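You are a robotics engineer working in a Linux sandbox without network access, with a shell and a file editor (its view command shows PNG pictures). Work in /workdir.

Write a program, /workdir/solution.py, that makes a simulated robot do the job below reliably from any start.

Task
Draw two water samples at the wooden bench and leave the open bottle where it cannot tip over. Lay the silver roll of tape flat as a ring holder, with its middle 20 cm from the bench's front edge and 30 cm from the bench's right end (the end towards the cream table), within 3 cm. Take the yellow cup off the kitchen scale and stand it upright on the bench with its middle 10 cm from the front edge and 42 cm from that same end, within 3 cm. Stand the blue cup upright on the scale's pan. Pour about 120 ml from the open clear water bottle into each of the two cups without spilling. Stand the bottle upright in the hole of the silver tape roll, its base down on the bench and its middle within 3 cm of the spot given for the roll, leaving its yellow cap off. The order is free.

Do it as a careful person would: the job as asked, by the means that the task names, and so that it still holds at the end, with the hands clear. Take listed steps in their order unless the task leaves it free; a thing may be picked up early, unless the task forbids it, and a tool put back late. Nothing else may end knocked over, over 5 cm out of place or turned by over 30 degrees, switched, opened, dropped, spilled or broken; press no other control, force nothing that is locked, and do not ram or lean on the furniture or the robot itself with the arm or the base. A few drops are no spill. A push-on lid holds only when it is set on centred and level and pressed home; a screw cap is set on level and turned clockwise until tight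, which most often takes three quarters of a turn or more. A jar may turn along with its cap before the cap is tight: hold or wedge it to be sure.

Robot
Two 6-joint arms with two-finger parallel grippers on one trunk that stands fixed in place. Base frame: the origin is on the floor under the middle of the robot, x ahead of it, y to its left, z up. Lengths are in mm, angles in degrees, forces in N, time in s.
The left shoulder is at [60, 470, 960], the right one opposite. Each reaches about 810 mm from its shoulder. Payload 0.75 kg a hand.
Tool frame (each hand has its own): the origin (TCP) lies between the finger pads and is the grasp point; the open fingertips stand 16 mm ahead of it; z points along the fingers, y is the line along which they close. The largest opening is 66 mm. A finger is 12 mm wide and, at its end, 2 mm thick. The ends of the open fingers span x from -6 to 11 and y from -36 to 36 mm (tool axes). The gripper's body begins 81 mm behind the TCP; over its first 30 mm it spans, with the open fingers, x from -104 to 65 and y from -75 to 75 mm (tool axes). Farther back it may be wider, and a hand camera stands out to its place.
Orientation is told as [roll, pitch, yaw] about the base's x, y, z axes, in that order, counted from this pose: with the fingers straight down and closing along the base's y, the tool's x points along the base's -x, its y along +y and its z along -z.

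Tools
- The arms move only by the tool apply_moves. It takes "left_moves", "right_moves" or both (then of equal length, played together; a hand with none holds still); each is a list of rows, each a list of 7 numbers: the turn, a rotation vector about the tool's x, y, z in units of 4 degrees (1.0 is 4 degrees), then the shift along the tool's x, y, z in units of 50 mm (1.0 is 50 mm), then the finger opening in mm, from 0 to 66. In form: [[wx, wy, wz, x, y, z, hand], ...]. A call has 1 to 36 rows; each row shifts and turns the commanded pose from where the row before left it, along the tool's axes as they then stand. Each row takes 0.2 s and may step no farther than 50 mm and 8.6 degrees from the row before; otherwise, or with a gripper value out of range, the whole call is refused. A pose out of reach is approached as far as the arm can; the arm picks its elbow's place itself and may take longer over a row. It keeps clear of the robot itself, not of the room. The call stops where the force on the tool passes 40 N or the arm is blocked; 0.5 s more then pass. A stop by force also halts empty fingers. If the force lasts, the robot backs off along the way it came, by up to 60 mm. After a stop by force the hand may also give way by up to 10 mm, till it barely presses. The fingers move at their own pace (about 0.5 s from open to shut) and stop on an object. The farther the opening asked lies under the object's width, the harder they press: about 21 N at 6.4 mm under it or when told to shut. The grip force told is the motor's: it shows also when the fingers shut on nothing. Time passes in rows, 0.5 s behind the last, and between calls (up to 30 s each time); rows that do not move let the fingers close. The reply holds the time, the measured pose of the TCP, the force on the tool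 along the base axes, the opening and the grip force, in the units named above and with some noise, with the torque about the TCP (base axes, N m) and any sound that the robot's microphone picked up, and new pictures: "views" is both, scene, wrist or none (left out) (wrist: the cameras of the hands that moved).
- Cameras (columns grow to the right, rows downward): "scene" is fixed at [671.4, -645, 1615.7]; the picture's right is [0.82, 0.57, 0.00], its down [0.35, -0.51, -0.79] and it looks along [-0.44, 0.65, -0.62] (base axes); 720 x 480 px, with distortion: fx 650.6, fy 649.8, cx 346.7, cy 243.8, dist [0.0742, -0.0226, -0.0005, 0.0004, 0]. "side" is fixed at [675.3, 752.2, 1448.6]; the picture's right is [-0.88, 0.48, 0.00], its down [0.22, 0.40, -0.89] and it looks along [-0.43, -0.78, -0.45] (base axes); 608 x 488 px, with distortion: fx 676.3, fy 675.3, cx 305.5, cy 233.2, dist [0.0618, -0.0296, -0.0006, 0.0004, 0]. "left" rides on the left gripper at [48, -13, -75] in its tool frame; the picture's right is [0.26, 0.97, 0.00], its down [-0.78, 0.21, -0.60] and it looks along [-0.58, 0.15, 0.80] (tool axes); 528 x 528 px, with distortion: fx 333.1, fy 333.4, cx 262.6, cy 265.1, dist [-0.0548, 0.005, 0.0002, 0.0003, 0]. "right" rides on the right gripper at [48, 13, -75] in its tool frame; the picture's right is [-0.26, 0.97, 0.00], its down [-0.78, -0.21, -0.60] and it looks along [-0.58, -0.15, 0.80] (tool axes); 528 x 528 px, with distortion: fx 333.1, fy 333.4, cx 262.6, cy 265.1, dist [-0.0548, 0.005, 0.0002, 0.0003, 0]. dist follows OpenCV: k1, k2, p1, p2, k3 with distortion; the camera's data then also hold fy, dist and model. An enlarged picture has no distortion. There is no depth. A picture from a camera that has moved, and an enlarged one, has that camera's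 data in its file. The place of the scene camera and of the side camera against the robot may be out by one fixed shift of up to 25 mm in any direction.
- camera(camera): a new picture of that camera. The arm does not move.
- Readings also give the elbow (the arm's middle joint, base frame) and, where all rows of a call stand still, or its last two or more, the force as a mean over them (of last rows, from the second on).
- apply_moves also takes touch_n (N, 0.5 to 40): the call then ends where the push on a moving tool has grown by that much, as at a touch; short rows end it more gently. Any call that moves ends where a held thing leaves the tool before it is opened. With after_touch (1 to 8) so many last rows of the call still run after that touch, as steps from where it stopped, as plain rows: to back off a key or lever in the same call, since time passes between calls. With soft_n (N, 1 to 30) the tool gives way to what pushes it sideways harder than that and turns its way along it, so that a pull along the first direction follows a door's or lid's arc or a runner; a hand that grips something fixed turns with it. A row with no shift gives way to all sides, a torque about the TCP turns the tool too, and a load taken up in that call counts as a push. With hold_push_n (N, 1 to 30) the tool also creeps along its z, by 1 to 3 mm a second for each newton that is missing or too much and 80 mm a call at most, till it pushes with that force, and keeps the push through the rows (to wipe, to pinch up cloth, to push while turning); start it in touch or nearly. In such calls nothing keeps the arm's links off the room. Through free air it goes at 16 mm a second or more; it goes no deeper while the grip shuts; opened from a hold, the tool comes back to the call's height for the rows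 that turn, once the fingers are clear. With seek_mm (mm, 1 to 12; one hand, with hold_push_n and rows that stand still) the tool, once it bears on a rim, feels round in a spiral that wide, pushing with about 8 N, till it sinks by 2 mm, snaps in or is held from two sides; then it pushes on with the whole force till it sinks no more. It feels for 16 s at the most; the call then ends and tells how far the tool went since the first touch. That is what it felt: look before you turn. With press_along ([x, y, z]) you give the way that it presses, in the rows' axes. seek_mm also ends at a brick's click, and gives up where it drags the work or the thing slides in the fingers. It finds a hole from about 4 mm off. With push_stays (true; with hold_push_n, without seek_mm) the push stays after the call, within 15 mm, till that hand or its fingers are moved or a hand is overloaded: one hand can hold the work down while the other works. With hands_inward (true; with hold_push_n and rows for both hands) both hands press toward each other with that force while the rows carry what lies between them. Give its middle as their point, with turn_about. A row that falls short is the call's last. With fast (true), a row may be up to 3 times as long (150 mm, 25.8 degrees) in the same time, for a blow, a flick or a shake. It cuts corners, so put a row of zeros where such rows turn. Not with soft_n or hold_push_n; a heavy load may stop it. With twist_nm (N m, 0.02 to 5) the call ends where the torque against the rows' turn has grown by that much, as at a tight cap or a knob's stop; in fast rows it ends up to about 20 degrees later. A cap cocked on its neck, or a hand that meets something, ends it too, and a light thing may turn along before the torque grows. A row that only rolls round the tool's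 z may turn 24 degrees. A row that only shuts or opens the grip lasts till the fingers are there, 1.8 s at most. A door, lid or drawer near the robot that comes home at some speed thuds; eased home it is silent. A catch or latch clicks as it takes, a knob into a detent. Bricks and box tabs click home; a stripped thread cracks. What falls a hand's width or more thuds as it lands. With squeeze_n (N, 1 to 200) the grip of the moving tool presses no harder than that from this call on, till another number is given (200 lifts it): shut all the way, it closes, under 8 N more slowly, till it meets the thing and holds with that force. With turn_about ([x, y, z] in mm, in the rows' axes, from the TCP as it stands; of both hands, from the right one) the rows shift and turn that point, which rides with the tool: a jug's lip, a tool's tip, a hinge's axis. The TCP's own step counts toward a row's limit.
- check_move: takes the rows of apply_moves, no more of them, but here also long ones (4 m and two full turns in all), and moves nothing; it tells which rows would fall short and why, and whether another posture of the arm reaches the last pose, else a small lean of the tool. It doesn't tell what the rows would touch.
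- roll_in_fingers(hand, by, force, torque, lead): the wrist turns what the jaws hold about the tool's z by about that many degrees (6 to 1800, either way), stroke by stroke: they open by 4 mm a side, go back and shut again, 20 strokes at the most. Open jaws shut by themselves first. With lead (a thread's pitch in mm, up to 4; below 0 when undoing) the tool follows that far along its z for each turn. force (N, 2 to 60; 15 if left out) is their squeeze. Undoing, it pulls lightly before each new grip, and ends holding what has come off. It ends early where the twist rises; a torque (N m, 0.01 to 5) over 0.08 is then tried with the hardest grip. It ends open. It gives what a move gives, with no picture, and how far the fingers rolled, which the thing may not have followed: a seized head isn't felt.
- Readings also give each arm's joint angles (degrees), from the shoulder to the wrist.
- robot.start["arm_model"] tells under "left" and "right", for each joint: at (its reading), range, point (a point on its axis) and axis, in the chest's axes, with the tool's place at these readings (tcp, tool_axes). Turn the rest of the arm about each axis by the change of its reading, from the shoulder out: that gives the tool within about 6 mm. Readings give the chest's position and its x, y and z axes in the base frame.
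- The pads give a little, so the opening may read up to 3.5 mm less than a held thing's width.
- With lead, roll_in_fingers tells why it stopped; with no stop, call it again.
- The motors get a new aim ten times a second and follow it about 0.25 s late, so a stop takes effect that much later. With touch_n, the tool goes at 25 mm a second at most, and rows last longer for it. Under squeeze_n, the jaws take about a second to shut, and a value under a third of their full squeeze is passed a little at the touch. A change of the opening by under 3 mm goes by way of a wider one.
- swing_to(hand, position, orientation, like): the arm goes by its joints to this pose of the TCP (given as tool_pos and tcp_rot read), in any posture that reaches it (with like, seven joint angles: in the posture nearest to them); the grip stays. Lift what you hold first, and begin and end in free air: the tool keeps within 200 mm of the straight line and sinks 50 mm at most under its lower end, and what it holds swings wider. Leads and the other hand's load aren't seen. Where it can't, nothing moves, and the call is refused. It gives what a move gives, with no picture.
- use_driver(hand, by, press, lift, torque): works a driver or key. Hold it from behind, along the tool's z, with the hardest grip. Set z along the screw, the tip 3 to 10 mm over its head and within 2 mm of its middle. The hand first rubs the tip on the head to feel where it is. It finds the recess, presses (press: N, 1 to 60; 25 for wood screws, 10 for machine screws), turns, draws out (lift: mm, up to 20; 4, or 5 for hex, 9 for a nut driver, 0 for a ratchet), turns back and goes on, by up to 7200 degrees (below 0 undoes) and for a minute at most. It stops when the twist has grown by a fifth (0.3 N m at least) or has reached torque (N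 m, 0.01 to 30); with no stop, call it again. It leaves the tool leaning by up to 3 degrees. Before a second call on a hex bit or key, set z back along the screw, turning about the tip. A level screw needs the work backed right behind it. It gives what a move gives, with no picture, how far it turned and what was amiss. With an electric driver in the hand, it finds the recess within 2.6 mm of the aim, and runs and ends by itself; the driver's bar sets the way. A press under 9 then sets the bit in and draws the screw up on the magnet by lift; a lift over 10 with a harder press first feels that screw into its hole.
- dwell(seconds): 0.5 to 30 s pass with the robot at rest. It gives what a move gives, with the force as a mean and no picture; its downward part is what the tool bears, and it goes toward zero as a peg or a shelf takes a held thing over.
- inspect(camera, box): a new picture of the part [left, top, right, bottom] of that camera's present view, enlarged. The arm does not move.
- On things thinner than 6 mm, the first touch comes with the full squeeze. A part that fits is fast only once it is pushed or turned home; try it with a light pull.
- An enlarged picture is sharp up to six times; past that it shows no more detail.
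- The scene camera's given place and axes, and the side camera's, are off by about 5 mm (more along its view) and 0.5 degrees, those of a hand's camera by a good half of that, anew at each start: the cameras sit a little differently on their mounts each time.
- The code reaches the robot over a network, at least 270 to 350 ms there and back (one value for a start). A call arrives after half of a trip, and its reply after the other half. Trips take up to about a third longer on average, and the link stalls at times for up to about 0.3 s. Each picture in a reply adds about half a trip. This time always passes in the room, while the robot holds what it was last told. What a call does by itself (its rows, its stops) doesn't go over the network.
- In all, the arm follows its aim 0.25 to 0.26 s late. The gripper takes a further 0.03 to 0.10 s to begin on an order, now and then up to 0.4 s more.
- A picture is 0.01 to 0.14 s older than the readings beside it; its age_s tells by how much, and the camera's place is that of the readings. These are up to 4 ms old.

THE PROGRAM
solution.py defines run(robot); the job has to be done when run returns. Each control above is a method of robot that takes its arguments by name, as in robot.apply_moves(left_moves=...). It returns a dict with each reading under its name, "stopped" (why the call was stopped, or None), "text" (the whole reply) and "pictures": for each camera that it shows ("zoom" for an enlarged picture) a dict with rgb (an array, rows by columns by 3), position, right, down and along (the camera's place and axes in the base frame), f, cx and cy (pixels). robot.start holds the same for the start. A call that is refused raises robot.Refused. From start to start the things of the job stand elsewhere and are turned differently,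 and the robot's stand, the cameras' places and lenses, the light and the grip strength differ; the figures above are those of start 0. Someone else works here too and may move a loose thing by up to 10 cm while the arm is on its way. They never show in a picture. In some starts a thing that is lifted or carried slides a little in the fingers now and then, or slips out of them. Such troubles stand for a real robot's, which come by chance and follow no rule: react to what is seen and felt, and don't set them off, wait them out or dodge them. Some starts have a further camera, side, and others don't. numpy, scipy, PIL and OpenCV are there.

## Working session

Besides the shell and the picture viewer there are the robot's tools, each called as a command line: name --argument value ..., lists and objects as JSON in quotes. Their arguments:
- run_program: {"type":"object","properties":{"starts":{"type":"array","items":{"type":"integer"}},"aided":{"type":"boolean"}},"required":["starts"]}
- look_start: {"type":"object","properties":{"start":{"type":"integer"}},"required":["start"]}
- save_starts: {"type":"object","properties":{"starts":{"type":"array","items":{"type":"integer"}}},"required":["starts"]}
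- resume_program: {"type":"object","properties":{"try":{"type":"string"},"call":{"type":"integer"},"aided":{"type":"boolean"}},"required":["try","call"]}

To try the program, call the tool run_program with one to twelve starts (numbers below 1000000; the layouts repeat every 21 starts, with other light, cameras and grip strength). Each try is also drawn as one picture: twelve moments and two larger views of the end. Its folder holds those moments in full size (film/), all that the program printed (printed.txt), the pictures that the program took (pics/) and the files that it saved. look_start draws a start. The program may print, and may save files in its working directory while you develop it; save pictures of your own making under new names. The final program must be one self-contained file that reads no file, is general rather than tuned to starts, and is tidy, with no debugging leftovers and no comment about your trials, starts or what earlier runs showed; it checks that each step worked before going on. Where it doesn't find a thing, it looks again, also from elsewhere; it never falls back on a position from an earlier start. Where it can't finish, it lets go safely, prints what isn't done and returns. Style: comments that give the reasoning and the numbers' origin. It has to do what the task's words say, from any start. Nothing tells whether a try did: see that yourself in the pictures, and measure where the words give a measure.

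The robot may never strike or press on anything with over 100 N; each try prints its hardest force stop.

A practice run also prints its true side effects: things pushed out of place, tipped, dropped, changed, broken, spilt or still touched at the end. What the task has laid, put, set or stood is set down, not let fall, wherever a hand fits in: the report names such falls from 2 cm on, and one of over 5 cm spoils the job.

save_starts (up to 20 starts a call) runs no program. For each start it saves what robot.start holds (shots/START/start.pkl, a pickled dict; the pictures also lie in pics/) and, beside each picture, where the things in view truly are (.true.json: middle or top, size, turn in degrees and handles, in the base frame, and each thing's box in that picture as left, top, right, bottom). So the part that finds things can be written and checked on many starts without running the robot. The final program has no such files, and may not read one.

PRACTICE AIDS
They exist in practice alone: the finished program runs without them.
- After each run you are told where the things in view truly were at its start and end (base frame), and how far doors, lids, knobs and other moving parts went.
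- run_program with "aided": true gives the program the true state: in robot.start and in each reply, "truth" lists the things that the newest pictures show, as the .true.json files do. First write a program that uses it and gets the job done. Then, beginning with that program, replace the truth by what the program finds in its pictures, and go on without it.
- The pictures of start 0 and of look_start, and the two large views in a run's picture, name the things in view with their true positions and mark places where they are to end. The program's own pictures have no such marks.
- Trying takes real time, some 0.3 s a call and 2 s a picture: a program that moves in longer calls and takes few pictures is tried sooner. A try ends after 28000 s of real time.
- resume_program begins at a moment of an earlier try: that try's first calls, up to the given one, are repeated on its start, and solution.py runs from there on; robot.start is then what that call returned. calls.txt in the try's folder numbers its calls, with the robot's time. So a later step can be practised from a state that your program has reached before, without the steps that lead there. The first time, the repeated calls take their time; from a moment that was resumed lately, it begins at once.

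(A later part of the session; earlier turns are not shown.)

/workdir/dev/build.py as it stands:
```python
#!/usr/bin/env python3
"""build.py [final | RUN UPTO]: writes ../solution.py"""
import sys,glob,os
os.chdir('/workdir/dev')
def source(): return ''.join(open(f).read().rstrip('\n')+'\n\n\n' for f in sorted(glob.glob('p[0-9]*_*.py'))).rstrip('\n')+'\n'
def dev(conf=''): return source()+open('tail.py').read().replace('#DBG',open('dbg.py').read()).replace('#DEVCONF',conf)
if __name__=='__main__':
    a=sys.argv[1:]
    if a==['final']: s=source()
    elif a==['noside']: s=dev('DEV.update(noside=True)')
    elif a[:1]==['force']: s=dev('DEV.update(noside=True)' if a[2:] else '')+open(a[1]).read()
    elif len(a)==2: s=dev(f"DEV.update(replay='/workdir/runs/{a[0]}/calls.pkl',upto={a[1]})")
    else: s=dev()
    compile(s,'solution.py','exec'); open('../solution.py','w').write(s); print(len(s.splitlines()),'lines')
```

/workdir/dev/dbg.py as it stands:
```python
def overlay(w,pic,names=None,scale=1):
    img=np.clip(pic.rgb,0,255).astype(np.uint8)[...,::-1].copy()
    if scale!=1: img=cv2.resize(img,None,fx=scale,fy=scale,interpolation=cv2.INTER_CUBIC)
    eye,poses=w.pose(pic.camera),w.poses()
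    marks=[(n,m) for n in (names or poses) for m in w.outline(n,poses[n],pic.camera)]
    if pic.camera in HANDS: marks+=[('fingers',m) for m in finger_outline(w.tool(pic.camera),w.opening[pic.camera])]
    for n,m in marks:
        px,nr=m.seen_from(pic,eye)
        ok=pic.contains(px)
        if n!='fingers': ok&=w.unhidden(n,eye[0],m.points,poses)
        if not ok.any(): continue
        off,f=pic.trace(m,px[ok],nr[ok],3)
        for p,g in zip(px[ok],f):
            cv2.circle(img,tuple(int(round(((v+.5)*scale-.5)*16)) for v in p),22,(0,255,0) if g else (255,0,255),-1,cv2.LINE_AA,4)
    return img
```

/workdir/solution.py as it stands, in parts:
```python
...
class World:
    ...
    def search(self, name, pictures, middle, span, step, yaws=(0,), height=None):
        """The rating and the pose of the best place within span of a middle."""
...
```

```bash
cd /workdir/dev; sed -n 110,222p p1_geom.py; sed -n '1,141p;202,311p' p2_vision.py
```

```text
    """The rotation vector, in base axes, that takes one set of axes to another."""
    return Rotation.from_matrix(after @ before.T).as_rotvec(degrees=True)


def about_y(angle):
    c, s = math.cos(math.radians(angle)), math.sin(math.radians(angle))
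    return np.array([[c, 0, s], [0, 1, 0], [-s, 0, c]])


def about_z(angle):
    c, s = math.cos(math.radians(angle)), math.sin(math.radians(angle))
    return np.array([[c, -s, 0], [s, c, 0], [0, 0, 1]])


def heading(v):
    return math.degrees(math.atan2(v[1], v[0]))


def level(angle):
    """The horizontal unit vector of a heading."""
    return about_z(angle)[:, 0]


def lean(axes):
    """How far a thing's axis is from upright."""
    return math.degrees(math.acos(np.clip(axes[2, 2], -1, 1)))


def aim(yaw, down, roll=0.0):
    """Tool axes with the fingers pointing along yaw, so many degrees below the horizon."""
    return about_z(yaw) @ about_y(90 + down) @ about_z(roll)


def compose(a, b):
    return a[0] + a[1] @ b[0], a[1] @ b[1]


def invert(a):
    return -a[1].T @ a[0], a[1].T


def nudge(pose, twist):
    """A pose shifted by twist[:3] and turned about its own origin by twist[3:]."""
    return pose[0] + twist[:3], turn(twist[3:]) @ pose[1]


def shifted(pose, by):
    return pose[0] + by, pose[1]


def between(a, b, share):
    return a[0] + (b[0] - a[0]) * share, turn(turn_between(a[1], b[1]) * share) @ a[1]


class Linkage:
    """One arm's kinematics: waist, shoulder, elbow and a three-joint wrist."""

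    JOINTS = [0, 1, 3, 4, 5, 6]     # the readings list seven angles; the third never moves

    def __init__(self, start, hand):
        model = start["arm_model"][hand]
        point, at = np.array(model["point"]), np.array(model["at"])
        upper = point[3] - point[1]
        self.shoulder = point[1] + np.array(start["chest position"])
        self.upper, self.fore = norm(upper), norm(point[5] - point[3])
        self.hand = norm(np.array(model["tcp"]) - point[5])
        outward = np.cross(model["axis"][1], UP)
        self.crank = math.degrees(math.atan2(upper @ outward, upper[2])) - at[1]
        mirror = math.copysign(1, model["axis"][0][2])
        self.sign = np.array([mirror, 1, 1, mirror, 1, mirror])
        self.limits = np.array(model["range"])[self.JOINTS]

    def forward(self, joints):
        """The tool's pose, and a point and the axis of each joint."""
        q = joints * self.sign
        waist = about_z(q[0])
        elbow = self.shoulder + waist @ about_y(q[1] + self.crank)[:, 2] * self.upper
        fore = waist @ about_y(q[1] + q[2]) @ about_z(q[3])
        wrist = elbow + fore[:, 2] * self.fore
        tool = fore @ about_y(q[4]) @ about_z(q[5])
        points = np.array([self.shoulder, self.shoulder, elbow, wrist, wrist, wrist])
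        axes = np.array([UP, waist[:, 1], waist[:, 1], fore[:, 2], fore[:, 1], tool[:, 2]])
        return (wrist + tool[:, 2] * self.hand, tool), points, axes * self.sign[:, None]

    def torque(self, joints, load, own_weight=True):
        """The torque on each joint, in N m, from a load at the TCP and from the arm's links."""
        (place, tool), points, axes = self.forward(joints)
        masses = [(load, place, 6)]     # grams, where, and how many joints bear it
        if own_weight:
            masses += [(800, points[2], 2), (700, points[3], 3), (800, place - 110 * tool[:, 2], 6)]
        return sum((np.cross(at - points, -9.81e-6 * grams * UP) * axes).sum(1)
                   * (np.arange(6) < count) for grams, at, count in masses)

    def inverse(self, pose, near):
        """Joint angles for a pose, elbow up and forearm rolled near this; None if out of reach."""
        wrist = pose[0] - pose[1][:, 2] * self.hand - self.shoulder
        a, b, c = self.upper, self.fore, norm(wrist)
        if not 0.3 * a < c < a + b:
            return None
        waist = heading(wrist)
        rise = math.degrees(math.atan2(math.hypot(wrist[0], wrist[1]), wrist[2])
                            - math.acos((a * a + c * c - b * b) / (2 * a * c)))
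        bend = 180 - math.degrees(math.acos((a * a + b * b - c * c) / (2 * a * b)))
        rest = (about_z(waist) @ about_y(rise + bend)).T @ pose[1]
        roll = heading(rest[:, 2])
        if abs(wrap(roll - near * self.sign[3])) > 90:
            roll = wrap(roll + 180)
        rest = about_z(-roll) @ rest
        pitch = math.degrees(math.atan2(rest[0, 2], rest[2, 2]))
        spin = math.degrees(math.atan2(rest[1, 0], rest[1, 1]))
        return self.sign * [waist, rise - self.crank, bend + self.crank, roll, pitch, spin]


# ---------------------------------------------------------------------------------------------
# Pictures and outlines
# ---------------------------------------------------------------------------------------------
# Every camera's colours are scaled so that the bench's wood comes out as this; the colour
# limits in likeness() lie between the wood's colour and each thing's after that scaling.
WOOD = np.array([205.0, 175.0, 135.0])

# Edges of one open finger in the tool's axes (the other is its mirror image), fitted to the
# hand cameras' pictures: across the tip, along the inner face and along the outer ridge.
FINGER_EDGES = np.array([[(5.4, 33.0, 16.8), (1.9, 32.9, 16.7)],
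                         [(-3.4, 33.5, 10.4), (-21.4, 38.4, -40.2)],
                         [(9.4, 37.0, 12.6), (16.3, 50.8, -21.2)]])


def likeness(colour, rgb):
    """How much pixels look like a named colour, from 0 to 1."""
    r, g, b = rgb[..., 0], rgb[..., 1], rgb[..., 2]

    def over(p, q):
        return (p - q) / (p + q + 12)   # the 12 keeps the grain of dark pixels from counting

    light = (r + g + b) / 3
    if colour == "blue":
        return ramp(over(b, r), 0.12, 0.30)
    if colour == "yellow":
        return ramp(over(np.minimum(r, g), b), 0.27, 0.47) * ramp(over(r, g), -0.02, 0.03)
    if colour == "ring":                # thin, so its yellow is blurred with what lies behind
        return ramp(over(np.minimum(r, g), b), 0.10, 0.55) * ramp(over(r, g), -0.02, 0.03)
    if colour == "green":
        return ramp(over(g, r), -0.02, 0.20) * ramp(over(g, b), 0.0, 0.08)
    if colour == "deep green":
        return ramp(over(g, r), 0.05, 0.13) * ramp(over(g, b), 0.0, 0.08)
    if colour == "display":
        return ramp(over(g, r), 0.0, 0.035) * ramp(over(g, b), 0.02, 0.05) * ramp(light, 70, 100)
    if colour == "silver":
        return ramp(over(r, b), 0.15, 0.09) * ramp(over(r, b), -0.2, -0.1) * ramp(light, 55, 85)
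    if colour == "wood":                # glare can bleach it, but what lies around it is dark
        return ramp(over(r, b), -0.10, 0.12) * ramp(light, 75, 115)
    return ramp(np.maximum(r, b), 125, 75) * ramp(abs(over(r, b)), 0.3, 0.2)    # black


class Picture:
    """A picture with its lens and colour balance; the camera's pose is the World's business."""

    def __init__(self, camera, data, balance):
        self.camera = camera
        self.focal = np.array([data["f"], data.get("fy", data["f"])])
        self.centre = np.array([data["cx"], data["cy"]])
        self.dist = np.array(data.get("dist", np.zeros(5)), float)
        self.size = np.array(data["rgb"].shape[1::-1])
        self.rgb = cv2.GaussianBlur(data["rgb"] * np.float32(balance), (0, 0), 0.7)
        self.maps = {}

    def project(self, eye, points):
        local = (points - eye[0]) @ eye[1]
        flat = np.clip(local[..., :2] / np.maximum(local[..., 2:], 1), -3, 3)
        x, y = flat[..., 0], flat[..., 1]
        k1, k2, p1, p2, k3 = self.dist
        r2 = np.minimum(x * x + y * y, 2)   # the lens model folds back far outside the picture
        bulge = 1 + r2 * (k1 + r2 * (k2 + r2 * k3))
        return self.centre + self.focal * np.stack(
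            [x * bulge + 2 * p1 * x * y + p2 * (r2 + 2 * x * x),
             y * bulge + p1 * (r2 + 2 * y * y) + 2 * p2 * x * y], -1)

    def contains(self, pixels, margin=4):
        return ((pixels > margin) & (pixels < self.size - 1 - margin)).all(-1)

    def sample(self, pixels, image=None):
        image = self.rgb if image is None else image
        grid = np.ascontiguousarray(pixels, np.float32).reshape(-1, pixels.shape[-2], 2)
        values = cv2.remap(image, grid, None, cv2.INTER_LINEAR, borderMode=cv2.BORDER_REPLICATE)
        return values.reshape(pixels.shape[:-1] + image.shape[2:])

    def agreement(self, mark, pixels, normals, reach):
        """How well a mark fits at these pixels when it may be up to reach pixels off (0 to 1)."""
        key = mark.colour, round(reach)
        if key not in self.maps:
            self.maps[key] = cv2.GaussianBlur(likeness(mark.colour, self.rgb), (0, 0), key[1] / 2)

        def value(steps):
            return self.sample(pixels + steps * reach * normals, self.maps[key])

        if mark.is_line:
            fit = np.clip(4 * (value(0) - np.maximum(value(1.7), value(-1.7))), -0.3, 1)
        else:
            fit = value(-1) - value(1)
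        return fit * self.contains(pixels)

    def trace(self, mark, pixels, normals, reach):
        """Seek a mark along its normals: how many of them out it lies, and where it was found."""
        steps = np.arange(-reach - 5, reach + 5.1, 0.5)
        rows = np.arange(len(pixels))[:, None]
        line = pixels[:, None] + normals[:, None] * steps[:, None]
        across = (normals[:, ::-1] * [1, -1])[:, None]
        profile = sum(self.sample(line + k * across) for k in (-1, 0, 1)) / 3
        peak = norm(np.roll(profile, -1, 1) - np.roll(profile, 1, 1))
        # Where glare washes the colour out, any edge will do, except for the black robot's.
        black = likeness("black", profile) * (not mark.close)
        response = (0.45 * ramp(peak, 0, 9) + peak / 1000) * (
            np.maximum(np.roll(black, 5, 1), np.roll(black, -5, 1)) < 0.7)
        if mark.is_line:
            peak = likeness(mark.colour, profile)
            response = 2.5 * (peak - np.maximum(np.roll(peak, 9, 1), np.roll(peak, -9, 1)))
        elif mark.colour:
            like = likeness(mark.colour, profile)
            step = sum(np.roll(like, k, 1) - np.roll(like, -k, 1) for k in (1, 3, 5)) / 3
            response = step if mark.close else np.maximum(response * (step > -0.1), step)
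        nearness = np.where(abs(steps) <= reach, 1 - 0.4 * (steps / reach) ** 2, 0)
        best = ((response + 0.01) * nearness).argmax(1)[:, None].clip(10, len(steps) - 11)
        found = response[rows, best][:, 0] > 0.4
        # The colour tells which edge it is; the steepest change tells exactly where it lies.
        window = np.arange(-4, 5)
        best += window[(peak[rows, best + window] * (1 - window ** 2 / 50)).argmax(1)][:, None]
        weight = peak[rows, best + window]
        weight = np.maximum(weight - 0.6 * weight.max(1, keepdims=True), 0) + 1e-9
        offsets = (weight * steps[best + window]).sum(1) / weight.sum(1)
        return offsets, found & self.contains(pixels + normals * offsets[:, None])


class Mark:
    """Points on a stretch of outline, each with a point further along and one on the inside.

    An edge has the colour on its inside only; a line is a thin stripe of the colour.
    slack is how far, in mm, the real outline may be from this simple shape. A close mark is so
    near the camera that its colour is sure and that the fingers can only be behind it.
    """

    def __init__(self, colour, points, onward, inside, is_line=False, slack=0.3, valid=True,
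                 close=False):
        self.colour, self.is_line, self.slack, self.close = colour, is_line, slack, close
        self.points, self.onward, self.inside = points, onward, inside
        self.valid = np.broadcast_to(valid, points.shape[:-1])

    def seen_from(self, picture, eye):
        """The points' pixels and their outward normals."""
        pixels = picture.project(eye, self.points)
        normals = unit(picture.project(eye, self.onward) - pixels)[..., ::-1] * [1, -1]
        outward = ((pixels - picture.project(eye, self.inside)) * normals).sum(-1)
        return pixels, normals * np.where(outward < 0, -1, 1)[..., None]




def straight_mark(colour, pose, edges, count, inward, slack=0.3):
    """A mark along straight edges given in a pose's axes; inward leads to each edge's inside."""
    edges = np.asarray(edges, float)
    along = (edges[:, 1] - edges[:, 0])[:, None]
    points = edges[:, :1] + along * np.linspace(0, 1, count)[:, None]
    return Mark(colour, *(pose[0][..., None, :] + p.reshape(-1, 3) @ pose[1].T for p in (
        points, points + 0.3 * unit(along), points + np.asarray(inward)[:, None])), slack=slack)


def scale_outline(pose):
    def frame(colour, middle, half, corner, count, slack):
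        (x, y), (a, b) = middle, half
        edges = [[(x + s * a, y + t * (b - corner), SCALE_H) for t in (-1, 1)] for s in (-1, 1)]
        edges += [[(x + t * (a - corner), y + s * b, SCALE_H) for t in (-1, 1)] for s in (-1, 1)]
        inward = [(3, 0, 0), (-3, 0, 0), (0, 3, 0), (0, -3, 0)]
        return straight_mark(colour, pose, edges, count, inward, slack)

    spokes = np.array([level(a) for a in range(0, 360, 30)])
    rim = np.r_[TARE_MIDDLE, SCALE_H + 1.5] + TARE_R * spokes
    button = straight_mark("black", pose, np.stack([rim, rim + np.cross(UP, spokes)], 1), 1,
                           -3 * spokes, 0.8)
    return [frame("silver", (0, 0), SCALE_HALF, 22, 6, 3.0), button,
            frame("display", DISPLAY_MIDDLE, DISPLAY_HALF, 4, 6, 0.3)]


def bench_outline(pose, eye):
    """The front edge and the right end, from their corner on.

    From beside the bench its wooden side hides where the top ends, so an edge counts only
    for a camera that is above the top.
    """
    local = (eye - pose[0].reshape(-1, 3).min(0)) @ pose[1]
    edges = [([(0, 20, 0), (0, 760, 0)], (5, 0, 0)), ([(20, 0, 0), (420, 0, 0)], (0, 5, 0))]
    return [straight_mark("wood", pose, [edge], 30, [inward], 2.5)
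            for (edge, inward), within in zip(edges, local) if within > 5]


def finger_outline(pose, opening):
    edges = FINGER_EDGES + [0, (opening - 66) / 2, 0]
    inward = np.array([(0, 0, -3), (3, 1, 0), (-3, 0, 0)])
    return [straight_mark("black", pose, edges * flip, 9, inward * flip, 0.1)
            for flip in ([1, 1, 1], [1, -1, 1])]


def behind(eye, points, pose, solid):
    """Which points a thing hides from an eye."""
    start, ray = (eye - pose[0]) @ pose[1], (points - eye) @ pose[1] + 1e-9
    a, b = (ray[..., :2] ** 2).sum(-1), ray[..., :2] @ start[:2]
    hidden = np.zeros(points.shape[:-1], bool)
    for radius, bottom, top in solid:
        square = b * b - a * (start[:2] @ start[:2] - (radius + 1.5) ** 2)
        root = np.sqrt(np.maximum(square, 0))
        ends = (bottom - start[2]) / ray[..., 2], (top - start[2]) / ray[..., 2]
        enter = np.maximum(np.maximum((-b - root) / a, np.minimum(*ends)), 0)
        leave = np.minimum(np.minimum((-b + root) / a, np.maximum(*ends)), 1)
        hidden |= (square > 0) & (enter < leave)
    return hidden


def behind_balls(eye, points, middles, radii):
    """Which points an arm hides from an eye."""
    rays, offsets = points - eye, middles - eye
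    share = np.clip(rays @ offsets.T / (rays ** 2).sum(1)[:, None], 0, 1)
    return (norm(share[..., None] * rays[:, None] - offsets) < radii).any(1)


# The display's digits 0 to 9, each in a cell 0.8 of its height wide, as averaged from pictures.
DIGITS = """
..###+.. ..+##... ..####+. ..####+. ....##+. .######. ..+###.. +######+ .+####+. ..###+..
.##++##. .####... .##++##. .##++##. ...+##+. .##++++. .+##+##. +++++##+ .##++##. .##++##.
.#+..##. +#.##... +#+..+#+ +++..+#+ ..+#+#+. .##..... .##..++. .....##. +#+..+#+ +#+..##.
+#+..+#+ ...##... .....##+ .....##. ..#++#+. .#++++.. +#+.+... ....+#.. .##..##. +#+..+#+
+#+..+#+ ...##... ....+#+. ...###+. .+#.+#+. +######. +#####+. ...+#+.. .+####+. +##..##+
+#+..+#+ ...##... ...###.. ...+##+. +#+.+#+. .++..##+ +##..##+ ...##... .##++##. .######+
+#+..+#+ ...##... ..##+... .....+#+ ##+++##+ .....+#+ +#+..+#+ ..+#+... +#+..+#+ ..++++#+
.##..##. ...##... .##+.... +#+..+#+ #######+ +++..+#+ .##..+#+ ..+#+... +#+..+#+ .++..##.
.+#++#+. .++##++. +##+++++ .##++##+ ....+#+. .##++##. .+#++##. ..##.... +##++##+ .##++#+.
..+##+.. +######+ +######+ .+####+. ....+#+. .+###+.. ..+###+. ..##.... .+####+. ..###+..
"""


def read_display(picture, eye, scale):
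    """The grams that the scale shows; None unless every digit is clear.

    The text is centred, so the number of digits fixes where each one stands: in units of their
    height they are 0.787 apart, and their middle is 0.152 up and 0.628 left of the display's.
    """
    def pattern(cells):
        return unit(cells - cells.mean(-1, keepdims=True))

    cells = DIGITS.split()
    digits = pattern(np.array([[".+#".index(c) for c in "".join(cells[d::10])] for d in range(10)]))
    shifts = np.array(list(itertools.product(np.arange(-1.2, 1.3, 0.3), repeat=2)))
    grid = np.stack(np.meshgrid(0.475 - np.arange(20) / 20, 0.375 - np.arange(16) / 20,
                                indexing="ij"), -1)
    for count, height in ((3, 14.1), (2, 15.3), (1, 15.3)):
        middles = np.array([(0.152, 0.628 + 0.787 * ((count - 1) / 2 - i)) for i in range(count)])
        flat = (DISPLAY_MIDDLE + shifts[:, None, None, None]
                + height * (middles[:, None, None] + grid))
        points = scale[0] + SCALE_H * UP + flat @ scale[1][:, :2].T
        grey = picture.sample(picture.project(eye, points)).mean(-1)
        ink = -grey.reshape(-1, count, 10, 2, 8, 2).mean((3, 5)).reshape(-1, count, 80)
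        match = pattern(ink) @ digits.T
        match = match[match.max(2).sum(1).argmax()]
        worst = match.max(1).min()  # the right digit gives 0.9, a wrong count of digits 0.2
        if worst > 0.55:
            return int("".join(map(str, match.argmax(1)))) if worst > 0.78 else None
    return None
```

```bash
cd /workdir/dev; mkdir -p old037; cp p[1-7]*.py old037/; python3 build.py final; python3 -m pyflakes ../solution.py 2>&1 | head; python3 -c "
import ast,re,collections
s=open('/workdir/solution.py').read(); ast.parse(s)
names=re.findall(r'def (\w+)',s)+[n for l in re.findall(r'^([A-Z_, ]+) =',s,re.M) for n in l.replace(' ','').split(',')]
print([n for n in names if len(re.findall(r'\b'+n+r'\b',s))<2]); print(max(map(len,s.splitlines())), re.findall(r'\n{4,}',s)); print([l for l in s.splitlines() if re.search(r'open\(|truth|pickle|\bsay\(|trial|earlier run',l)])"
```

```text
2111 lines
python3.13: No module named pyflakes
['run']
100 []
[]
```

run_program --starts '[600,601,602,603,604,605,606,607,608,609,610,611]'

```text
start 600: the program ran to its end; ended at 459 s after 262 calls; force stops 0; side effects: none; picture: runs/037_start600/film.png
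truly, at the start (base frame, mm): duct tape middle [379.0, -174.0, 924.0], turned -107.0 degrees; side bench top top [573.0, 300.0, 900.0], turned -90.0 degrees; plastic cup middle [448.0, 120.0, 968.0], turned -90.0 degrees; plastic cup middle [290.0, 90.0, 950.0], turned -90.0 degrees; full water bottle middle [514.0, -19.0, 1006.0], turned 160.0 degrees; force gauge power button middle [313.0, 441.0, 942.0], slid to -0.0 (shut 0.0, open 2.0); force gauge anvil middle [406.0, 423.0, 961.0], slid to -0.0 (shut 0.0, open 12.0); force gauge zero button middle [317.0, 391.0, 942.0], slid to -0.0 (shut 0.0, open 2.0); force gauge middle [370.0, 420.0, 924.0], turned -86.0 degrees; rechargeable cell middle [371.0, 245.0, 905.0], turned -86.0 degrees; rechargeable cell middle [416.0, 245.0, 905.0], turned -97.0 degrees; bolt middle [540.0, 360.0, 909.0], turned -80.0 degrees; lid middle [300.0, 200.0, 906.0], turned -90.0 degrees; microfibre cloth middle [391.0, 749.0, 903.0]; nut middle [540.0, 295.0, 904.0], turned -30.0 degrees; bolt middle [585.0, 340.0, 909.0], turned 20.0 degrees
truly, at the end (base frame, mm): duct tape middle [450.0, -146.0, 924.0], turned -107.0 degrees; side bench top top [573.0, 300.0, 900.0], turned -90.0 degrees; plastic cup middle [350.0, -28.0, 950.0], turned -104.0 degrees; plastic cup middle [468.0, 120.0, 968.0], turned -68.0 degrees; kitchen scale pan top [468.0, 120.0, 918.0], turned -90.0 degrees; full water bottle middle [449.0, -148.0, 1006.0], turned 171.0 degrees; force gauge power button middle [313.0, 441.0, 942.0], slid to -0.0 (shut 0.0, open 2.0); force gauge anvil middle [406.0, 423.0, 961.0], slid to -0.0 (shut 0.0, open 12.0); force gauge zero button middle [317.0, 391.0, 942.0], slid to -0.0 (shut 0.0, open 2.0); force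 gauge middle [370.0, 420.0, 924.0], turned -86.0 degrees; rechargeable cell middle [371.0, 245.0, 905.0], turned -86.0 degrees; rechargeable cell middle [416.0, 245.0, 905.0], turned -97.0 degrees; bolt middle [540.0, 360.0, 909.0], turned -80.0 degrees; lid middle [300.0, 200.0, 906.0], turned -90.0 degrees; microfibre cloth middle [391.0, 749.0, 903.0]; nut middle [540.0, 295.0, 904.0], turned -30.0 degrees
truly, parts that move: force gauge power button slides from 0 (shut) to 2 (open) mm: -0 at the start, -0 to -0 on the way, -0 at the end; force gauge anvil slides from 0 (shut) to 12 (open) mm: -0 at the start, -0 to -0 on the way, -0 at the end; force gauge zero button slides from 0 (shut) to 2 (open) mm: -0 at the start, -0 to -0 on the way, -0 at the end; kitchen scale tare button slides from 0 (shut) to 2 (open) mm: -0 at the start, -0 to -0 on the way, -0 at the end; right side bench drawer slides from 0 (shut) to 415 (open) mm: 0 at the start, 0 to 0 on the way, 0 at the end; cell charger front contact spring slides from 0 (shut) to 5 (open) mm: -0 at the start, -0 to -0 on the way, -0 at the end; cell charger back contact spring slides from 0 (shut) to 5 (open) mm: -0 at the start, -0 to -0 on the way, -0 at the end; spray bottle trigger turns from 0 (shut) to 20 (open) degrees: -0 at the start, -0 to -0 on the way, -0 at the end
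The yellow cup holds 115 ml.
The blue cup holds 127 ml.
The job is done.

start 601: the program ran to its end; ended at 466 s after 277 calls; force stops 0; side effects: none; picture: runs/037_start601/film.png
truly, at the start (base frame, mm): duct tape middle [330.0, -192.0, 924.0], turned -151.0 degrees; side bench top top [573.0, 250.0, 900.0], turned -90.0 degrees; plastic cup middle [448.0, 70.0, 968.0], turned -90.0 degrees; plastic cup middle [287.0, 30.0, 950.0], turned 4.0 degrees; kitchen scale pan top [468.0, 70.0, 918.0], turned -90.0 degrees; full water bottle middle [501.0, -71.0, 1006.0], turned -82.0 degrees; force gauge power button middle [313.0, 391.0, 942.0], slid to -0.0 (shut 0.0, open 2.0); force gauge anvil middle [406.0, 373.0, 961.0], slid to -0.0 (shut 0.0, open 12.0); force gauge zero button middle [317.0, 341.0, 942.0], slid to -0.0 (shut 0.0, open 2.0); force gauge middle [370.0, 370.0, 924.0], turned -86.0 degrees; microfibre cloth middle [391.0, 699.0, 903.0]; bolt middle [540.0, 310.0, 909.0], turned -80.0 degrees; rechargeable cell middle [371.0, 195.0, 905.0], turned -86.0 degrees; rechargeable cell middle [416.0, 195.0, 905.0], turned -97.0 degrees; sponge middle [620.0, 409.0, 916.0]; lid middle [300.0, 150.0, 906.0], turned -90.0 degrees
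truly, at the end (base frame, mm): duct tape middle [448.0, -199.0, 924.0], turned -161.0 degrees; side bench top top [573.0, 250.0, 900.0], turned -90.0 degrees; plastic cup middle [350.0, -79.0, 950.0], turned -90.0 degrees; plastic cup middle [465.0, 66.0, 968.0], turned 19.0 degrees; kitchen scale pan top [468.0, 70.0, 918.0], turned -90.0 degrees; full water bottle middle [447.0, -199.0, 1006.0], turned -80.0 degrees; force gauge power button middle [313.0, 391.0, 942.0], slid to -0.0 (shut 0.0, open 2.0); force gauge anvil middle [406.0, 373.0, 961.0], slid to -0.0 (shut 0.0, open 12.0); force gauge zero button middle [317.0, 341.0, 942.0], slid to -0.0 (shut 0.0, open 2.0); force gauge middle [370.0, 370.0, 924.0], turned -86.0 degrees; microfibre cloth middle [391.0, 699.0, 903.0]; rechargeable cell middle [371.0, 195.0, 905.0], turned -86.0 degrees; bolt middle [540.0, 310.0, 909.0], turned -80.0 degrees; rechargeable cell middle [416.0, 195.0, 905.0], turned -97.0 degrees; lid middle [300.0, 150.0, 906.0], turned -90.0 degrees; sponge middle [620.0, 409.0, 916.0]
truly, parts that move: force gauge power button slides from 0 (shut) to 2 (open) mm: -0 at the start, -0 to -0 on the way, -0 at the end; force gauge anvil slides from 0 (shut) to 12 (open) mm: -0 at the start, -0 to -0 on the way, -0 at the end; force gauge zero button slides from 0 (shut) to 2 (open) mm: -0 at the start, -0 to -0 on the way, -0 at the end; kitchen scale tare button slides from 0 (shut) to 2 (open) mm: -0 at the start, -0 to -0 on the way, -0 at the end; right side bench drawer slides from 0 (shut) to 415 (open) mm: 0 at the start, 0 to 0 on the way, 0 at the end; cell charger front contact spring slides from 0 (shut) to 5 (open) mm: -0 at the start, -0 to -0 on the way, -0 at the end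; cell charger back contact spring slides from 0 (shut) to 5 (open) mm: -0 at the start, -0 to -0 on the way, -0 at the end; spray bottle trigger turns from 0 (shut) to 20 (open) degrees: -0 at the start, -0 to -0 on the way, -0 at the end
The yellow cup holds 120 ml.
The blue cup holds 115 ml.
The job is done.

start 602: the program ran to its end; ended at 460 s after 279 calls; force stops 0; side effects: none; picture: runs/037_start602/film.png
truly, at the start (base frame, mm): duct tape middle [325.0, -228.0, 924.0], turned 102.0 degrees; side bench top top [573.0, 250.0, 900.0], turned -90.0 degrees; plastic cup middle [448.0, 70.0, 968.0], turned -90.0 degrees; plastic cup middle [279.0, 32.0, 950.0], turned -104.0 degrees; kitchen scale pan top [468.0, 70.0, 918.0], turned -90.0 degrees; full water bottle middle [435.0, -81.0, 1006.0], turned -101.0 degrees; force gauge power button middle [313.0, 391.0, 942.0], slid to -0.0 (shut 0.0, open 2.0); force gauge anvil middle [406.0, 373.0, 961.0], slid to -0.0 (shut 0.0, open 12.0); force gauge zero button middle [317.0, 341.0, 942.0], slid to -0.0 (shut 0.0, open 2.0); force gauge middle [370.0, 370.0, 924.0], turned -86.0 degrees; microfibre cloth middle [391.0, 699.0, 903.0]; bolt middle [540.0, 310.0, 909.0], turned -80.0 degrees; rechargeable cell middle [371.0, 195.0, 905.0], turned -86.0 degrees; rechargeable cell middle [416.0, 195.0, 905.0], turned -97.0 degrees; lid middle [300.0, 150.0, 906.0], turned -90.0 degrees; sponge middle [620.0, 409.0, 916.0]
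truly, at the end (base frame, mm): duct tape middle [450.0, -199.0, 924.0], turned 97.0 degrees; side bench top top [573.0, 250.0, 900.0], turned -90.0 degrees; plastic cup middle [349.0, -81.0, 950.0], turned -98.0 degrees; plastic cup middle [472.0, 68.0, 968.0], turned -75.0 degrees; kitchen scale pan top [468.0, 70.0, 918.0], turned -90.0 degrees; full water bottle middle [449.0, -199.0, 1006.0], turned -103.0 degrees; force gauge power button middle [313.0, 391.0, 942.0], slid to -0.0 (shut 0.0, open 2.0); force gauge anvil middle [406.0, 373.0, 961.0], slid to -0.0 (shut 0.0, open 12.0); force gauge zero button middle [317.0, 341.0, 942.0], slid to -0.0 (shut 0.0, open 2.0); force gauge middle [370.0, 370.0, 924.0], turned -86.0 degrees; microfibre cloth middle [391.0, 699.0, 903.0]; bolt middle [540.0, 310.0, 909.0], turned -80.0 degrees; rechargeable cell middle [371.0, 195.0, 905.0], turned -86.0 degrees; rechargeable cell middle [416.0, 195.0, 905.0], turned -97.0 degrees; sponge middle [620.0, 409.0, 916.0]; lid middle [300.0, 150.0, 906.0], turned -90.0 degrees
truly, parts that move: force gauge power button slides from 0 (shut) to 2 (open) mm: -0 at the start, -0 to -0 on the way, -0 at the end; force gauge anvil slides from 0 (shut) to 12 (open) mm: -0 at the start, -0 to -0 on the way, -0 at the end; force gauge zero button slides from 0 (shut) to 2 (open) mm: -0 at the start, -0 to -0 on the way, -0 at the end; kitchen scale tare button slides from 0 (shut) to 2 (open) mm: -0 at the start, -0 to -0 on the way, -0 at the end; right side bench drawer slides from 0 (shut) to 415 (open) mm: 0 at the start, 0 to 0 on the way, 0 at the end; cell charger front contact spring slides from 0 (shut) to 5 (open) mm: -0 at the start, -0 to -0 on the way, -0 at the end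; cell charger back contact spring slides from 0 (shut) to 5 (open) mm: -0 at the start, -0 to -0 on the way, -0 at the end; spray bottle trigger turns from 0 (shut) to 20 (open) degrees: -0 at the start, -0 to -0 on the way, -0 at the end
The yellow cup holds 117 ml.
The blue cup holds 118 ml.
The job is done.

start 603: the program ran to its end; ended at 460 s after 270 calls; force stops 0; side effects: none; picture: runs/037_start603/film.png
truly, at the start (base frame, mm): duct tape middle [393.0, -145.0, 924.0], turned 164.0 degrees; plastic cup middle [498.0, 120.0, 968.0], turned -90.0 degrees; plastic cup middle [331.0, 119.0, 950.0], turned -9.0 degrees; kitchen scale pan top [518.0, 120.0, 918.0], turned -90.0 degrees; full water bottle middle [526.0, -24.0, 1006.0], turned 28.0 degrees; force gauge power button middle [363.0, 441.0, 942.0], slid to -0.0 (shut 0.0, open 2.0); force gauge zero button middle [367.0, 391.0, 942.0], slid to -0.0 (shut 0.0, open 2.0); force gauge anvil middle [456.0, 423.0, 961.0], slid to -0.0 (shut 0.0, open 12.0); force gauge middle [420.0, 420.0, 924.0], turned -86.0 degrees; rechargeable cell middle [421.0, 245.0, 905.0], turned -86.0 degrees; lid middle [350.0, 200.0, 906.0], turned -90.0 degrees; rechargeable cell middle [466.0, 245.0, 905.0], turned -97.0 degrees; bolt middle [590.0, 360.0, 909.0], turned -80.0 degrees; microfibre cloth middle [441.0, 749.0, 903.0]; bolt middle [635.0, 340.0, 909.0], turned 20.0 degrees; sponge middle [670.0, 459.0, 916.0]
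truly, at the end (base frame, mm): duct tape middle [497.0, -151.0, 924.0], turned 161.0 degrees; plastic cup middle [398.0, -29.0, 950.0], turned -102.0 degrees; plastic cup middle [518.0, 114.0, 968.0], turned 9.0 degrees; kitchen scale pan top [518.0, 120.0, 918.0], turned -90.0 degrees; full water bottle middle [498.0, -152.0, 1006.0], turned 20.0 degrees; force gauge power button middle [363.0, 441.0, 942.0], slid to -0.0 (shut 0.0, open 2.0); force gauge zero button middle [367.0, 391.0, 942.0], slid to -0.0 (shut 0.0, open 2.0); force gauge anvil middle [456.0, 423.0, 961.0], slid to -0.0 (shut 0.0, open 12.0); force gauge middle [420.0, 420.0, 924.0], turned -86.0 degrees; rechargeable cell middle [421.0, 245.0, 905.0], turned -86.0 degrees; lid middle [350.0, 200.0, 906.0], turned -90.0 degrees; rechargeable cell middle [466.0, 245.0, 905.0], turned -97.0 degrees
truly, parts that move: force gauge power button slides from 0 (shut) to 2 (open) mm: -0 at the start, -0 to -0 on the way, -0 at the end; force gauge zero button slides from 0 (shut) to 2 (open) mm: -0 at the start, -0 to -0 on the way, -0 at the end; force gauge anvil slides from 0 (shut) to 12 (open) mm: -0 at the start, -0 to -0 on the way, -0 at the end; kitchen scale tare button slides from 0 (shut) to 2 (open) mm: -0 at the start, -0 to -0 on the way, -0 at the end; spray bottle trigger turns from 0 (shut) to 20 (open) degrees: -0 at the start, -0 to -0 on the way, -0 at the end; cell charger front contact spring slides from 0 (shut) to 5 (open) mm: -0 at the start, -0 to -0 on the way, -0 at the end; cell charger back contact spring slides from 0 (shut) to 5 (open) mm: -0 at the start, -0 to -0 on the way, -0 at the end
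The yellow cup holds 122 ml.
The blue cup holds 119 ml.
The job is done.

start 604: the program ran to its end; ended at 442 s after 252 calls; force stops 0; side effects: none; picture: runs/037_start604/film.png
truly, at the start (base frame, mm): duct tape middle [346.0, -149.0, 924.0], turned 85.0 degrees; side bench top top [623.0, 300.0, 900.0], turned -90.0 degrees; plastic cup middle [498.0, 120.0, 968.0], turned -90.0 degrees; plastic cup middle [331.0, 119.0, 950.0], turned -78.0 degrees; kitchen scale pan top [518.0, 120.0, 918.0], turned -90.0 degrees; full water bottle middle [507.0, -33.0, 1006.0], turned -139.0 degrees; force gauge power button middle [363.0, 441.0, 942.0], slid to -0.0 (shut 0.0, open 2.0); force gauge zero button middle [367.0, 391.0, 942.0], slid to -0.0 (shut 0.0, open 2.0); force gauge anvil middle [456.0, 423.0, 961.0], slid to -0.0 (shut 0.0, open 12.0); force gauge middle [420.0, 420.0, 924.0], turned -86.0 degrees; rechargeable cell middle [421.0, 245.0, 905.0], turned -86.0 degrees; lid middle [350.0, 200.0, 906.0], turned -90.0 degrees; rechargeable cell middle [466.0, 245.0, 905.0], turned -97.0 degrees; bolt middle [590.0, 360.0, 909.0], turned -80.0 degrees; microfibre cloth middle [441.0, 749.0, 903.0]; nut middle [590.0, 295.0, 904.0], turned -30.0 degrees
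truly, at the end (base frame, mm): duct tape middle [497.0, -149.0, 924.0], turned 79.0 degrees; side bench top top [623.0, 300.0, 900.0], turned -90.0 degrees; plastic cup middle [401.0, -31.0, 950.0], turned -102.0 degrees; plastic cup middle [518.0, 118.0, 968.0], turned -60.0 degrees; kitchen scale pan top [518.0, 120.0, 918.0], turned -90.0 degrees; full water bottle middle [495.0, -153.0, 1006.0], turned -159.0 degrees; force gauge power button middle [363.0, 441.0, 942.0], slid to -0.0 (shut 0.0, open 2.0); force gauge zero button middle [367.0, 391.0, 942.0], slid to -0.0 (shut 0.0, open 2.0); force gauge anvil middle [456.0, 423.0, 961.0], slid to -0.0 (shut 0.0, open 12.0); force gauge middle [420.0, 420.0, 924.0], turned -86.0 degrees; rechargeable cell middle [421.0, 245.0, 905.0], turned -86.0 degrees; lid middle [350.0, 200.0, 906.0], turned -90.0 degrees; rechargeable cell middle [466.0, 245.0, 905.0], turned -97.0 degrees; nut middle [590.0, 295.0, 904.0], turned -30.0 degrees
truly, parts that move: force gauge power button slides from 0 (shut) to 2 (open) mm: -0 at the start, -0 to -0 on the way, -0 at the end; force gauge zero button slides from 0 (shut) to 2 (open) mm: -0 at the start, -0 to -0 on the way, -0 at the end; force gauge anvil slides from 0 (shut) to 12 (open) mm: -0 at the start, -0 to -0 on the way, -0 at the end; kitchen scale tare button slides from 0 (shut) to 2 (open) mm: -0 at the start, -0 to -0 on the way, -0 at the end; right side bench drawer slides from 0 (shut) to 415 (open) mm: 0 at the start, 0 to 0 on the way, 0 at the end; spray bottle trigger turns from 0 (shut) to 20 (open) degrees: -0 at the start, -0 to -0 on the way, -0 at the end; cell charger front contact spring slides from 0 (shut) to 5 (open) mm: -0 at the start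, -0 to -0 on the way, -0 at the end; cell charger back contact spring slides from 0 (shut) to 5 (open) mm: -0 at the start, -0 to -0 on the way, -0 at the end
The yellow cup holds 115 ml.
The blue cup holds 116 ml.
The job is done.

start 605: the program ran to its end; ended at 455 s after 267 calls; force stops 0; side effects: none; picture: runs/037_start605/film.png
truly, at the start (base frame, mm): duct tape middle [383.0, -208.0, 924.0], turned -79.0 degrees; side bench top top [623.0, 250.0, 900.0], turned -90.0 degrees; plastic cup middle [498.0, 70.0, 968.0], turned -90.0 degrees; plastic cup middle [335.0, 28.0, 950.0], turned -90.0 degrees; kitchen scale pan top [518.0, 70.0, 918.0], turned -90.0 degrees; full water bottle middle [495.0, -76.0, 1006.0], turned 42.0 degrees; force gauge power button middle [363.0, 391.0, 942.0], slid to -0.0 (shut 0.0, open 2.0); force gauge zero button middle [367.0, 341.0, 942.0], slid to -0.0 (shut 0.0, open 2.0); force gauge anvil middle [456.0, 373.0, 961.0], slid to -0.0 (shut 0.0, open 12.0); force gauge middle [420.0, 370.0, 924.0], turned -86.0 degrees; microfibre cloth middle [441.0, 699.0, 903.0]; rechargeable cell middle [421.0, 195.0, 905.0], turned -86.0 degrees; lid middle [350.0, 150.0, 906.0], turned -90.0 degrees; rechargeable cell middle [466.0, 195.0, 905.0], turned -97.0 degrees; bolt middle [590.0, 310.0, 909.0], turned -80.0 degrees; sponge middle [670.0, 409.0, 916.0]
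truly, at the end (base frame, mm): duct tape middle [501.0, -198.0, 924.0], turned -84.0 degrees; side bench top top [623.0, 250.0, 900.0], turned -90.0 degrees; plastic cup middle [402.0, -78.0, 950.0], turned -106.0 degrees; plastic cup middle [519.0, 67.0, 968.0], turned -69.0 degrees; kitchen scale pan top [518.0, 70.0, 918.0], turned -90.0 degrees; full water bottle middle [501.0, -199.0, 1006.0], turned 37.0 degrees; force gauge power button middle [363.0, 391.0, 942.0], slid to -0.0 (shut 0.0, open 2.0); force gauge zero button middle [367.0, 341.0, 942.0], slid to -0.0 (shut 0.0, open 2.0); force gauge anvil middle [456.0, 373.0, 961.0], slid to -0.0 (shut 0.0, open 12.0); force gauge middle [420.0, 370.0, 924.0], turned -86.0 degrees; microfibre cloth middle [441.0, 699.0, 903.0]; rechargeable cell middle [421.0, 195.0, 905.0], turned -86.0 degrees; rechargeable cell middle [466.0, 195.0, 905.0], turned -97.0 degrees; bolt middle [590.0, 310.0, 909.0], turned -80.0 degrees; lid middle [350.0, 150.0, 906.0], turned -90.0 degrees; sponge middle [670.0, 409.0, 916.0]
truly, parts that move: force gauge power button slides from 0 (shut) to 2 (open) mm: -0 at the start, -0 to -0 on the way, -0 at the end; force gauge zero button slides from 0 (shut) to 2 (open) mm: -0 at the start, -0 to -0 on the way, -0 at the end; force gauge anvil slides from 0 (shut) to 12 (open) mm: -0 at the start, -0 to -0 on the way, -0 at the end; kitchen scale tare button slides from 0 (shut) to 2 (open) mm: -0 at the start, -0 to -0 on the way, -0 at the end; spray bottle trigger turns from 0 (shut) to 20 (open) degrees: -0 at the start, -0 to -0 on the way, -0 at the end; cell charger front contact spring slides from 0 (shut) to 5 (open) mm: -0 at the start, -0 to -0 on the way, -0 at the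 end; cell charger back contact spring slides from 0 (shut) to 5 (open) mm: -0 at the start, -0 to -0 on the way, -0 at the end
The yellow cup holds 120 ml.
The blue cup holds 121 ml.
The job is done.

start 606: the program ran to its end; ended at 454 s after 274 calls; force stops 0; side effects: none; picture: runs/037_start606/film.png
truly, at the start (base frame, mm): duct tape middle [317.0, -179.0, 924.0], turned -107.0 degrees; plastic cup middle [448.0, 120.0, 968.0], turned -90.0 degrees; plastic cup middle [279.0, 114.0, 950.0], turned -94.0 degrees; kitchen scale pan top [468.0, 120.0, 918.0], turned -90.0 degrees; full water bottle middle [508.0, -26.0, 1006.0], turned -109.0 degrees; force gauge power button middle [313.0, 441.0, 942.0], slid to -0.0 (shut 0.0, open 2.0); force gauge anvil middle [406.0, 423.0, 961.0], slid to -0.0 (shut 0.0, open 12.0); force gauge zero button middle [317.0, 391.0, 942.0], slid to -0.0 (shut 0.0, open 2.0); force gauge middle [370.0, 420.0, 924.0], turned -86.0 degrees; rechargeable cell middle [371.0, 245.0, 905.0], turned -86.0 degrees; rechargeable cell middle [416.0, 245.0, 905.0], turned -97.0 degrees; bolt middle [540.0, 360.0, 909.0], turned -80.0 degrees; lid middle [300.0, 200.0, 906.0], turned -90.0 degrees; microfibre cloth middle [391.0, 749.0, 903.0]; bolt middle [585.0, 340.0, 909.0], turned 20.0 degrees; sponge middle [620.0, 459.0, 916.0]
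truly, at the end (base frame, mm): duct tape middle [451.0, -148.0, 924.0], turned -109.0 degrees; plastic cup middle [351.0, -31.0, 950.0], turned -97.0 degrees; plastic cup middle [468.0, 119.0, 968.0], turned -69.0 degrees; kitchen scale pan top [468.0, 120.0, 918.0], turned -90.0 degrees; full water bottle middle [449.0, -149.0, 1006.0], turned -97.0 degrees; force gauge anvil middle [406.0, 423.0, 961.0], slid to -0.0 (shut 0.0, open 12.0); force gauge zero button middle [317.0, 391.0, 942.0], slid to -0.0 (shut 0.0, open 2.0); force gauge middle [370.0, 420.0, 924.0], turned -86.0 degrees; rechargeable cell middle [371.0, 245.0, 905.0], turned -86.0 degrees; rechargeable cell middle [416.0, 245.0, 905.0], turned -97.0 degrees; bolt middle [540.0, 360.0, 909.0], turned -80.0 degrees; lid middle [300.0, 200.0, 906.0], turned -90.0 degrees; bolt middle [585.0, 340.0, 909.0], turned 20.0 degrees; sponge middle [620.0, 459.0, 916.0]
truly, parts that move: force gauge power button slides from 0 (shut) to 2 (open) mm: -0 at the start, -0 to -0 on the way, -0 at the end; force gauge anvil slides from 0 (shut) to 12 (open) mm: -0 at the start, -0 to -0 on the way, -0 at the end; force gauge zero button slides from 0 (shut) to 2 (open) mm: -0 at the start, -0 to -0 on the way, -0 at the end; kitchen scale tare button slides from 0 (shut) to 2 (open) mm: -0 at the start, -0 to -0 on the way, -0 at the end; right side bench drawer slides from 0 (shut) to 415 (open) mm: 0 at the start, 0 to 0 on the way, 0 at the end; cell charger back contact spring slides from 0 (shut) to 5 (open) mm: -0 at the start, -0 to -0 on the way, -0 at the end; spray bottle trigger turns from 0 (shut) to 20 (open) degrees: -0 at the start, -0 to -0 on the way, -0 at the end; cell charger front contact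 spring slides from 0 (shut) to 5 (open) mm: -0 at the start, -0 to -0 on the way, -0 at the end
Going back a step: the roll is not where it was.
The yellow cup holds 116 ml.
The blue cup holds 116 ml.
The job is done.

start 607: the program ran to its end; ended at 450 s after 270 calls; force stops 0; side effects: none; picture: runs/037_start607/film.png
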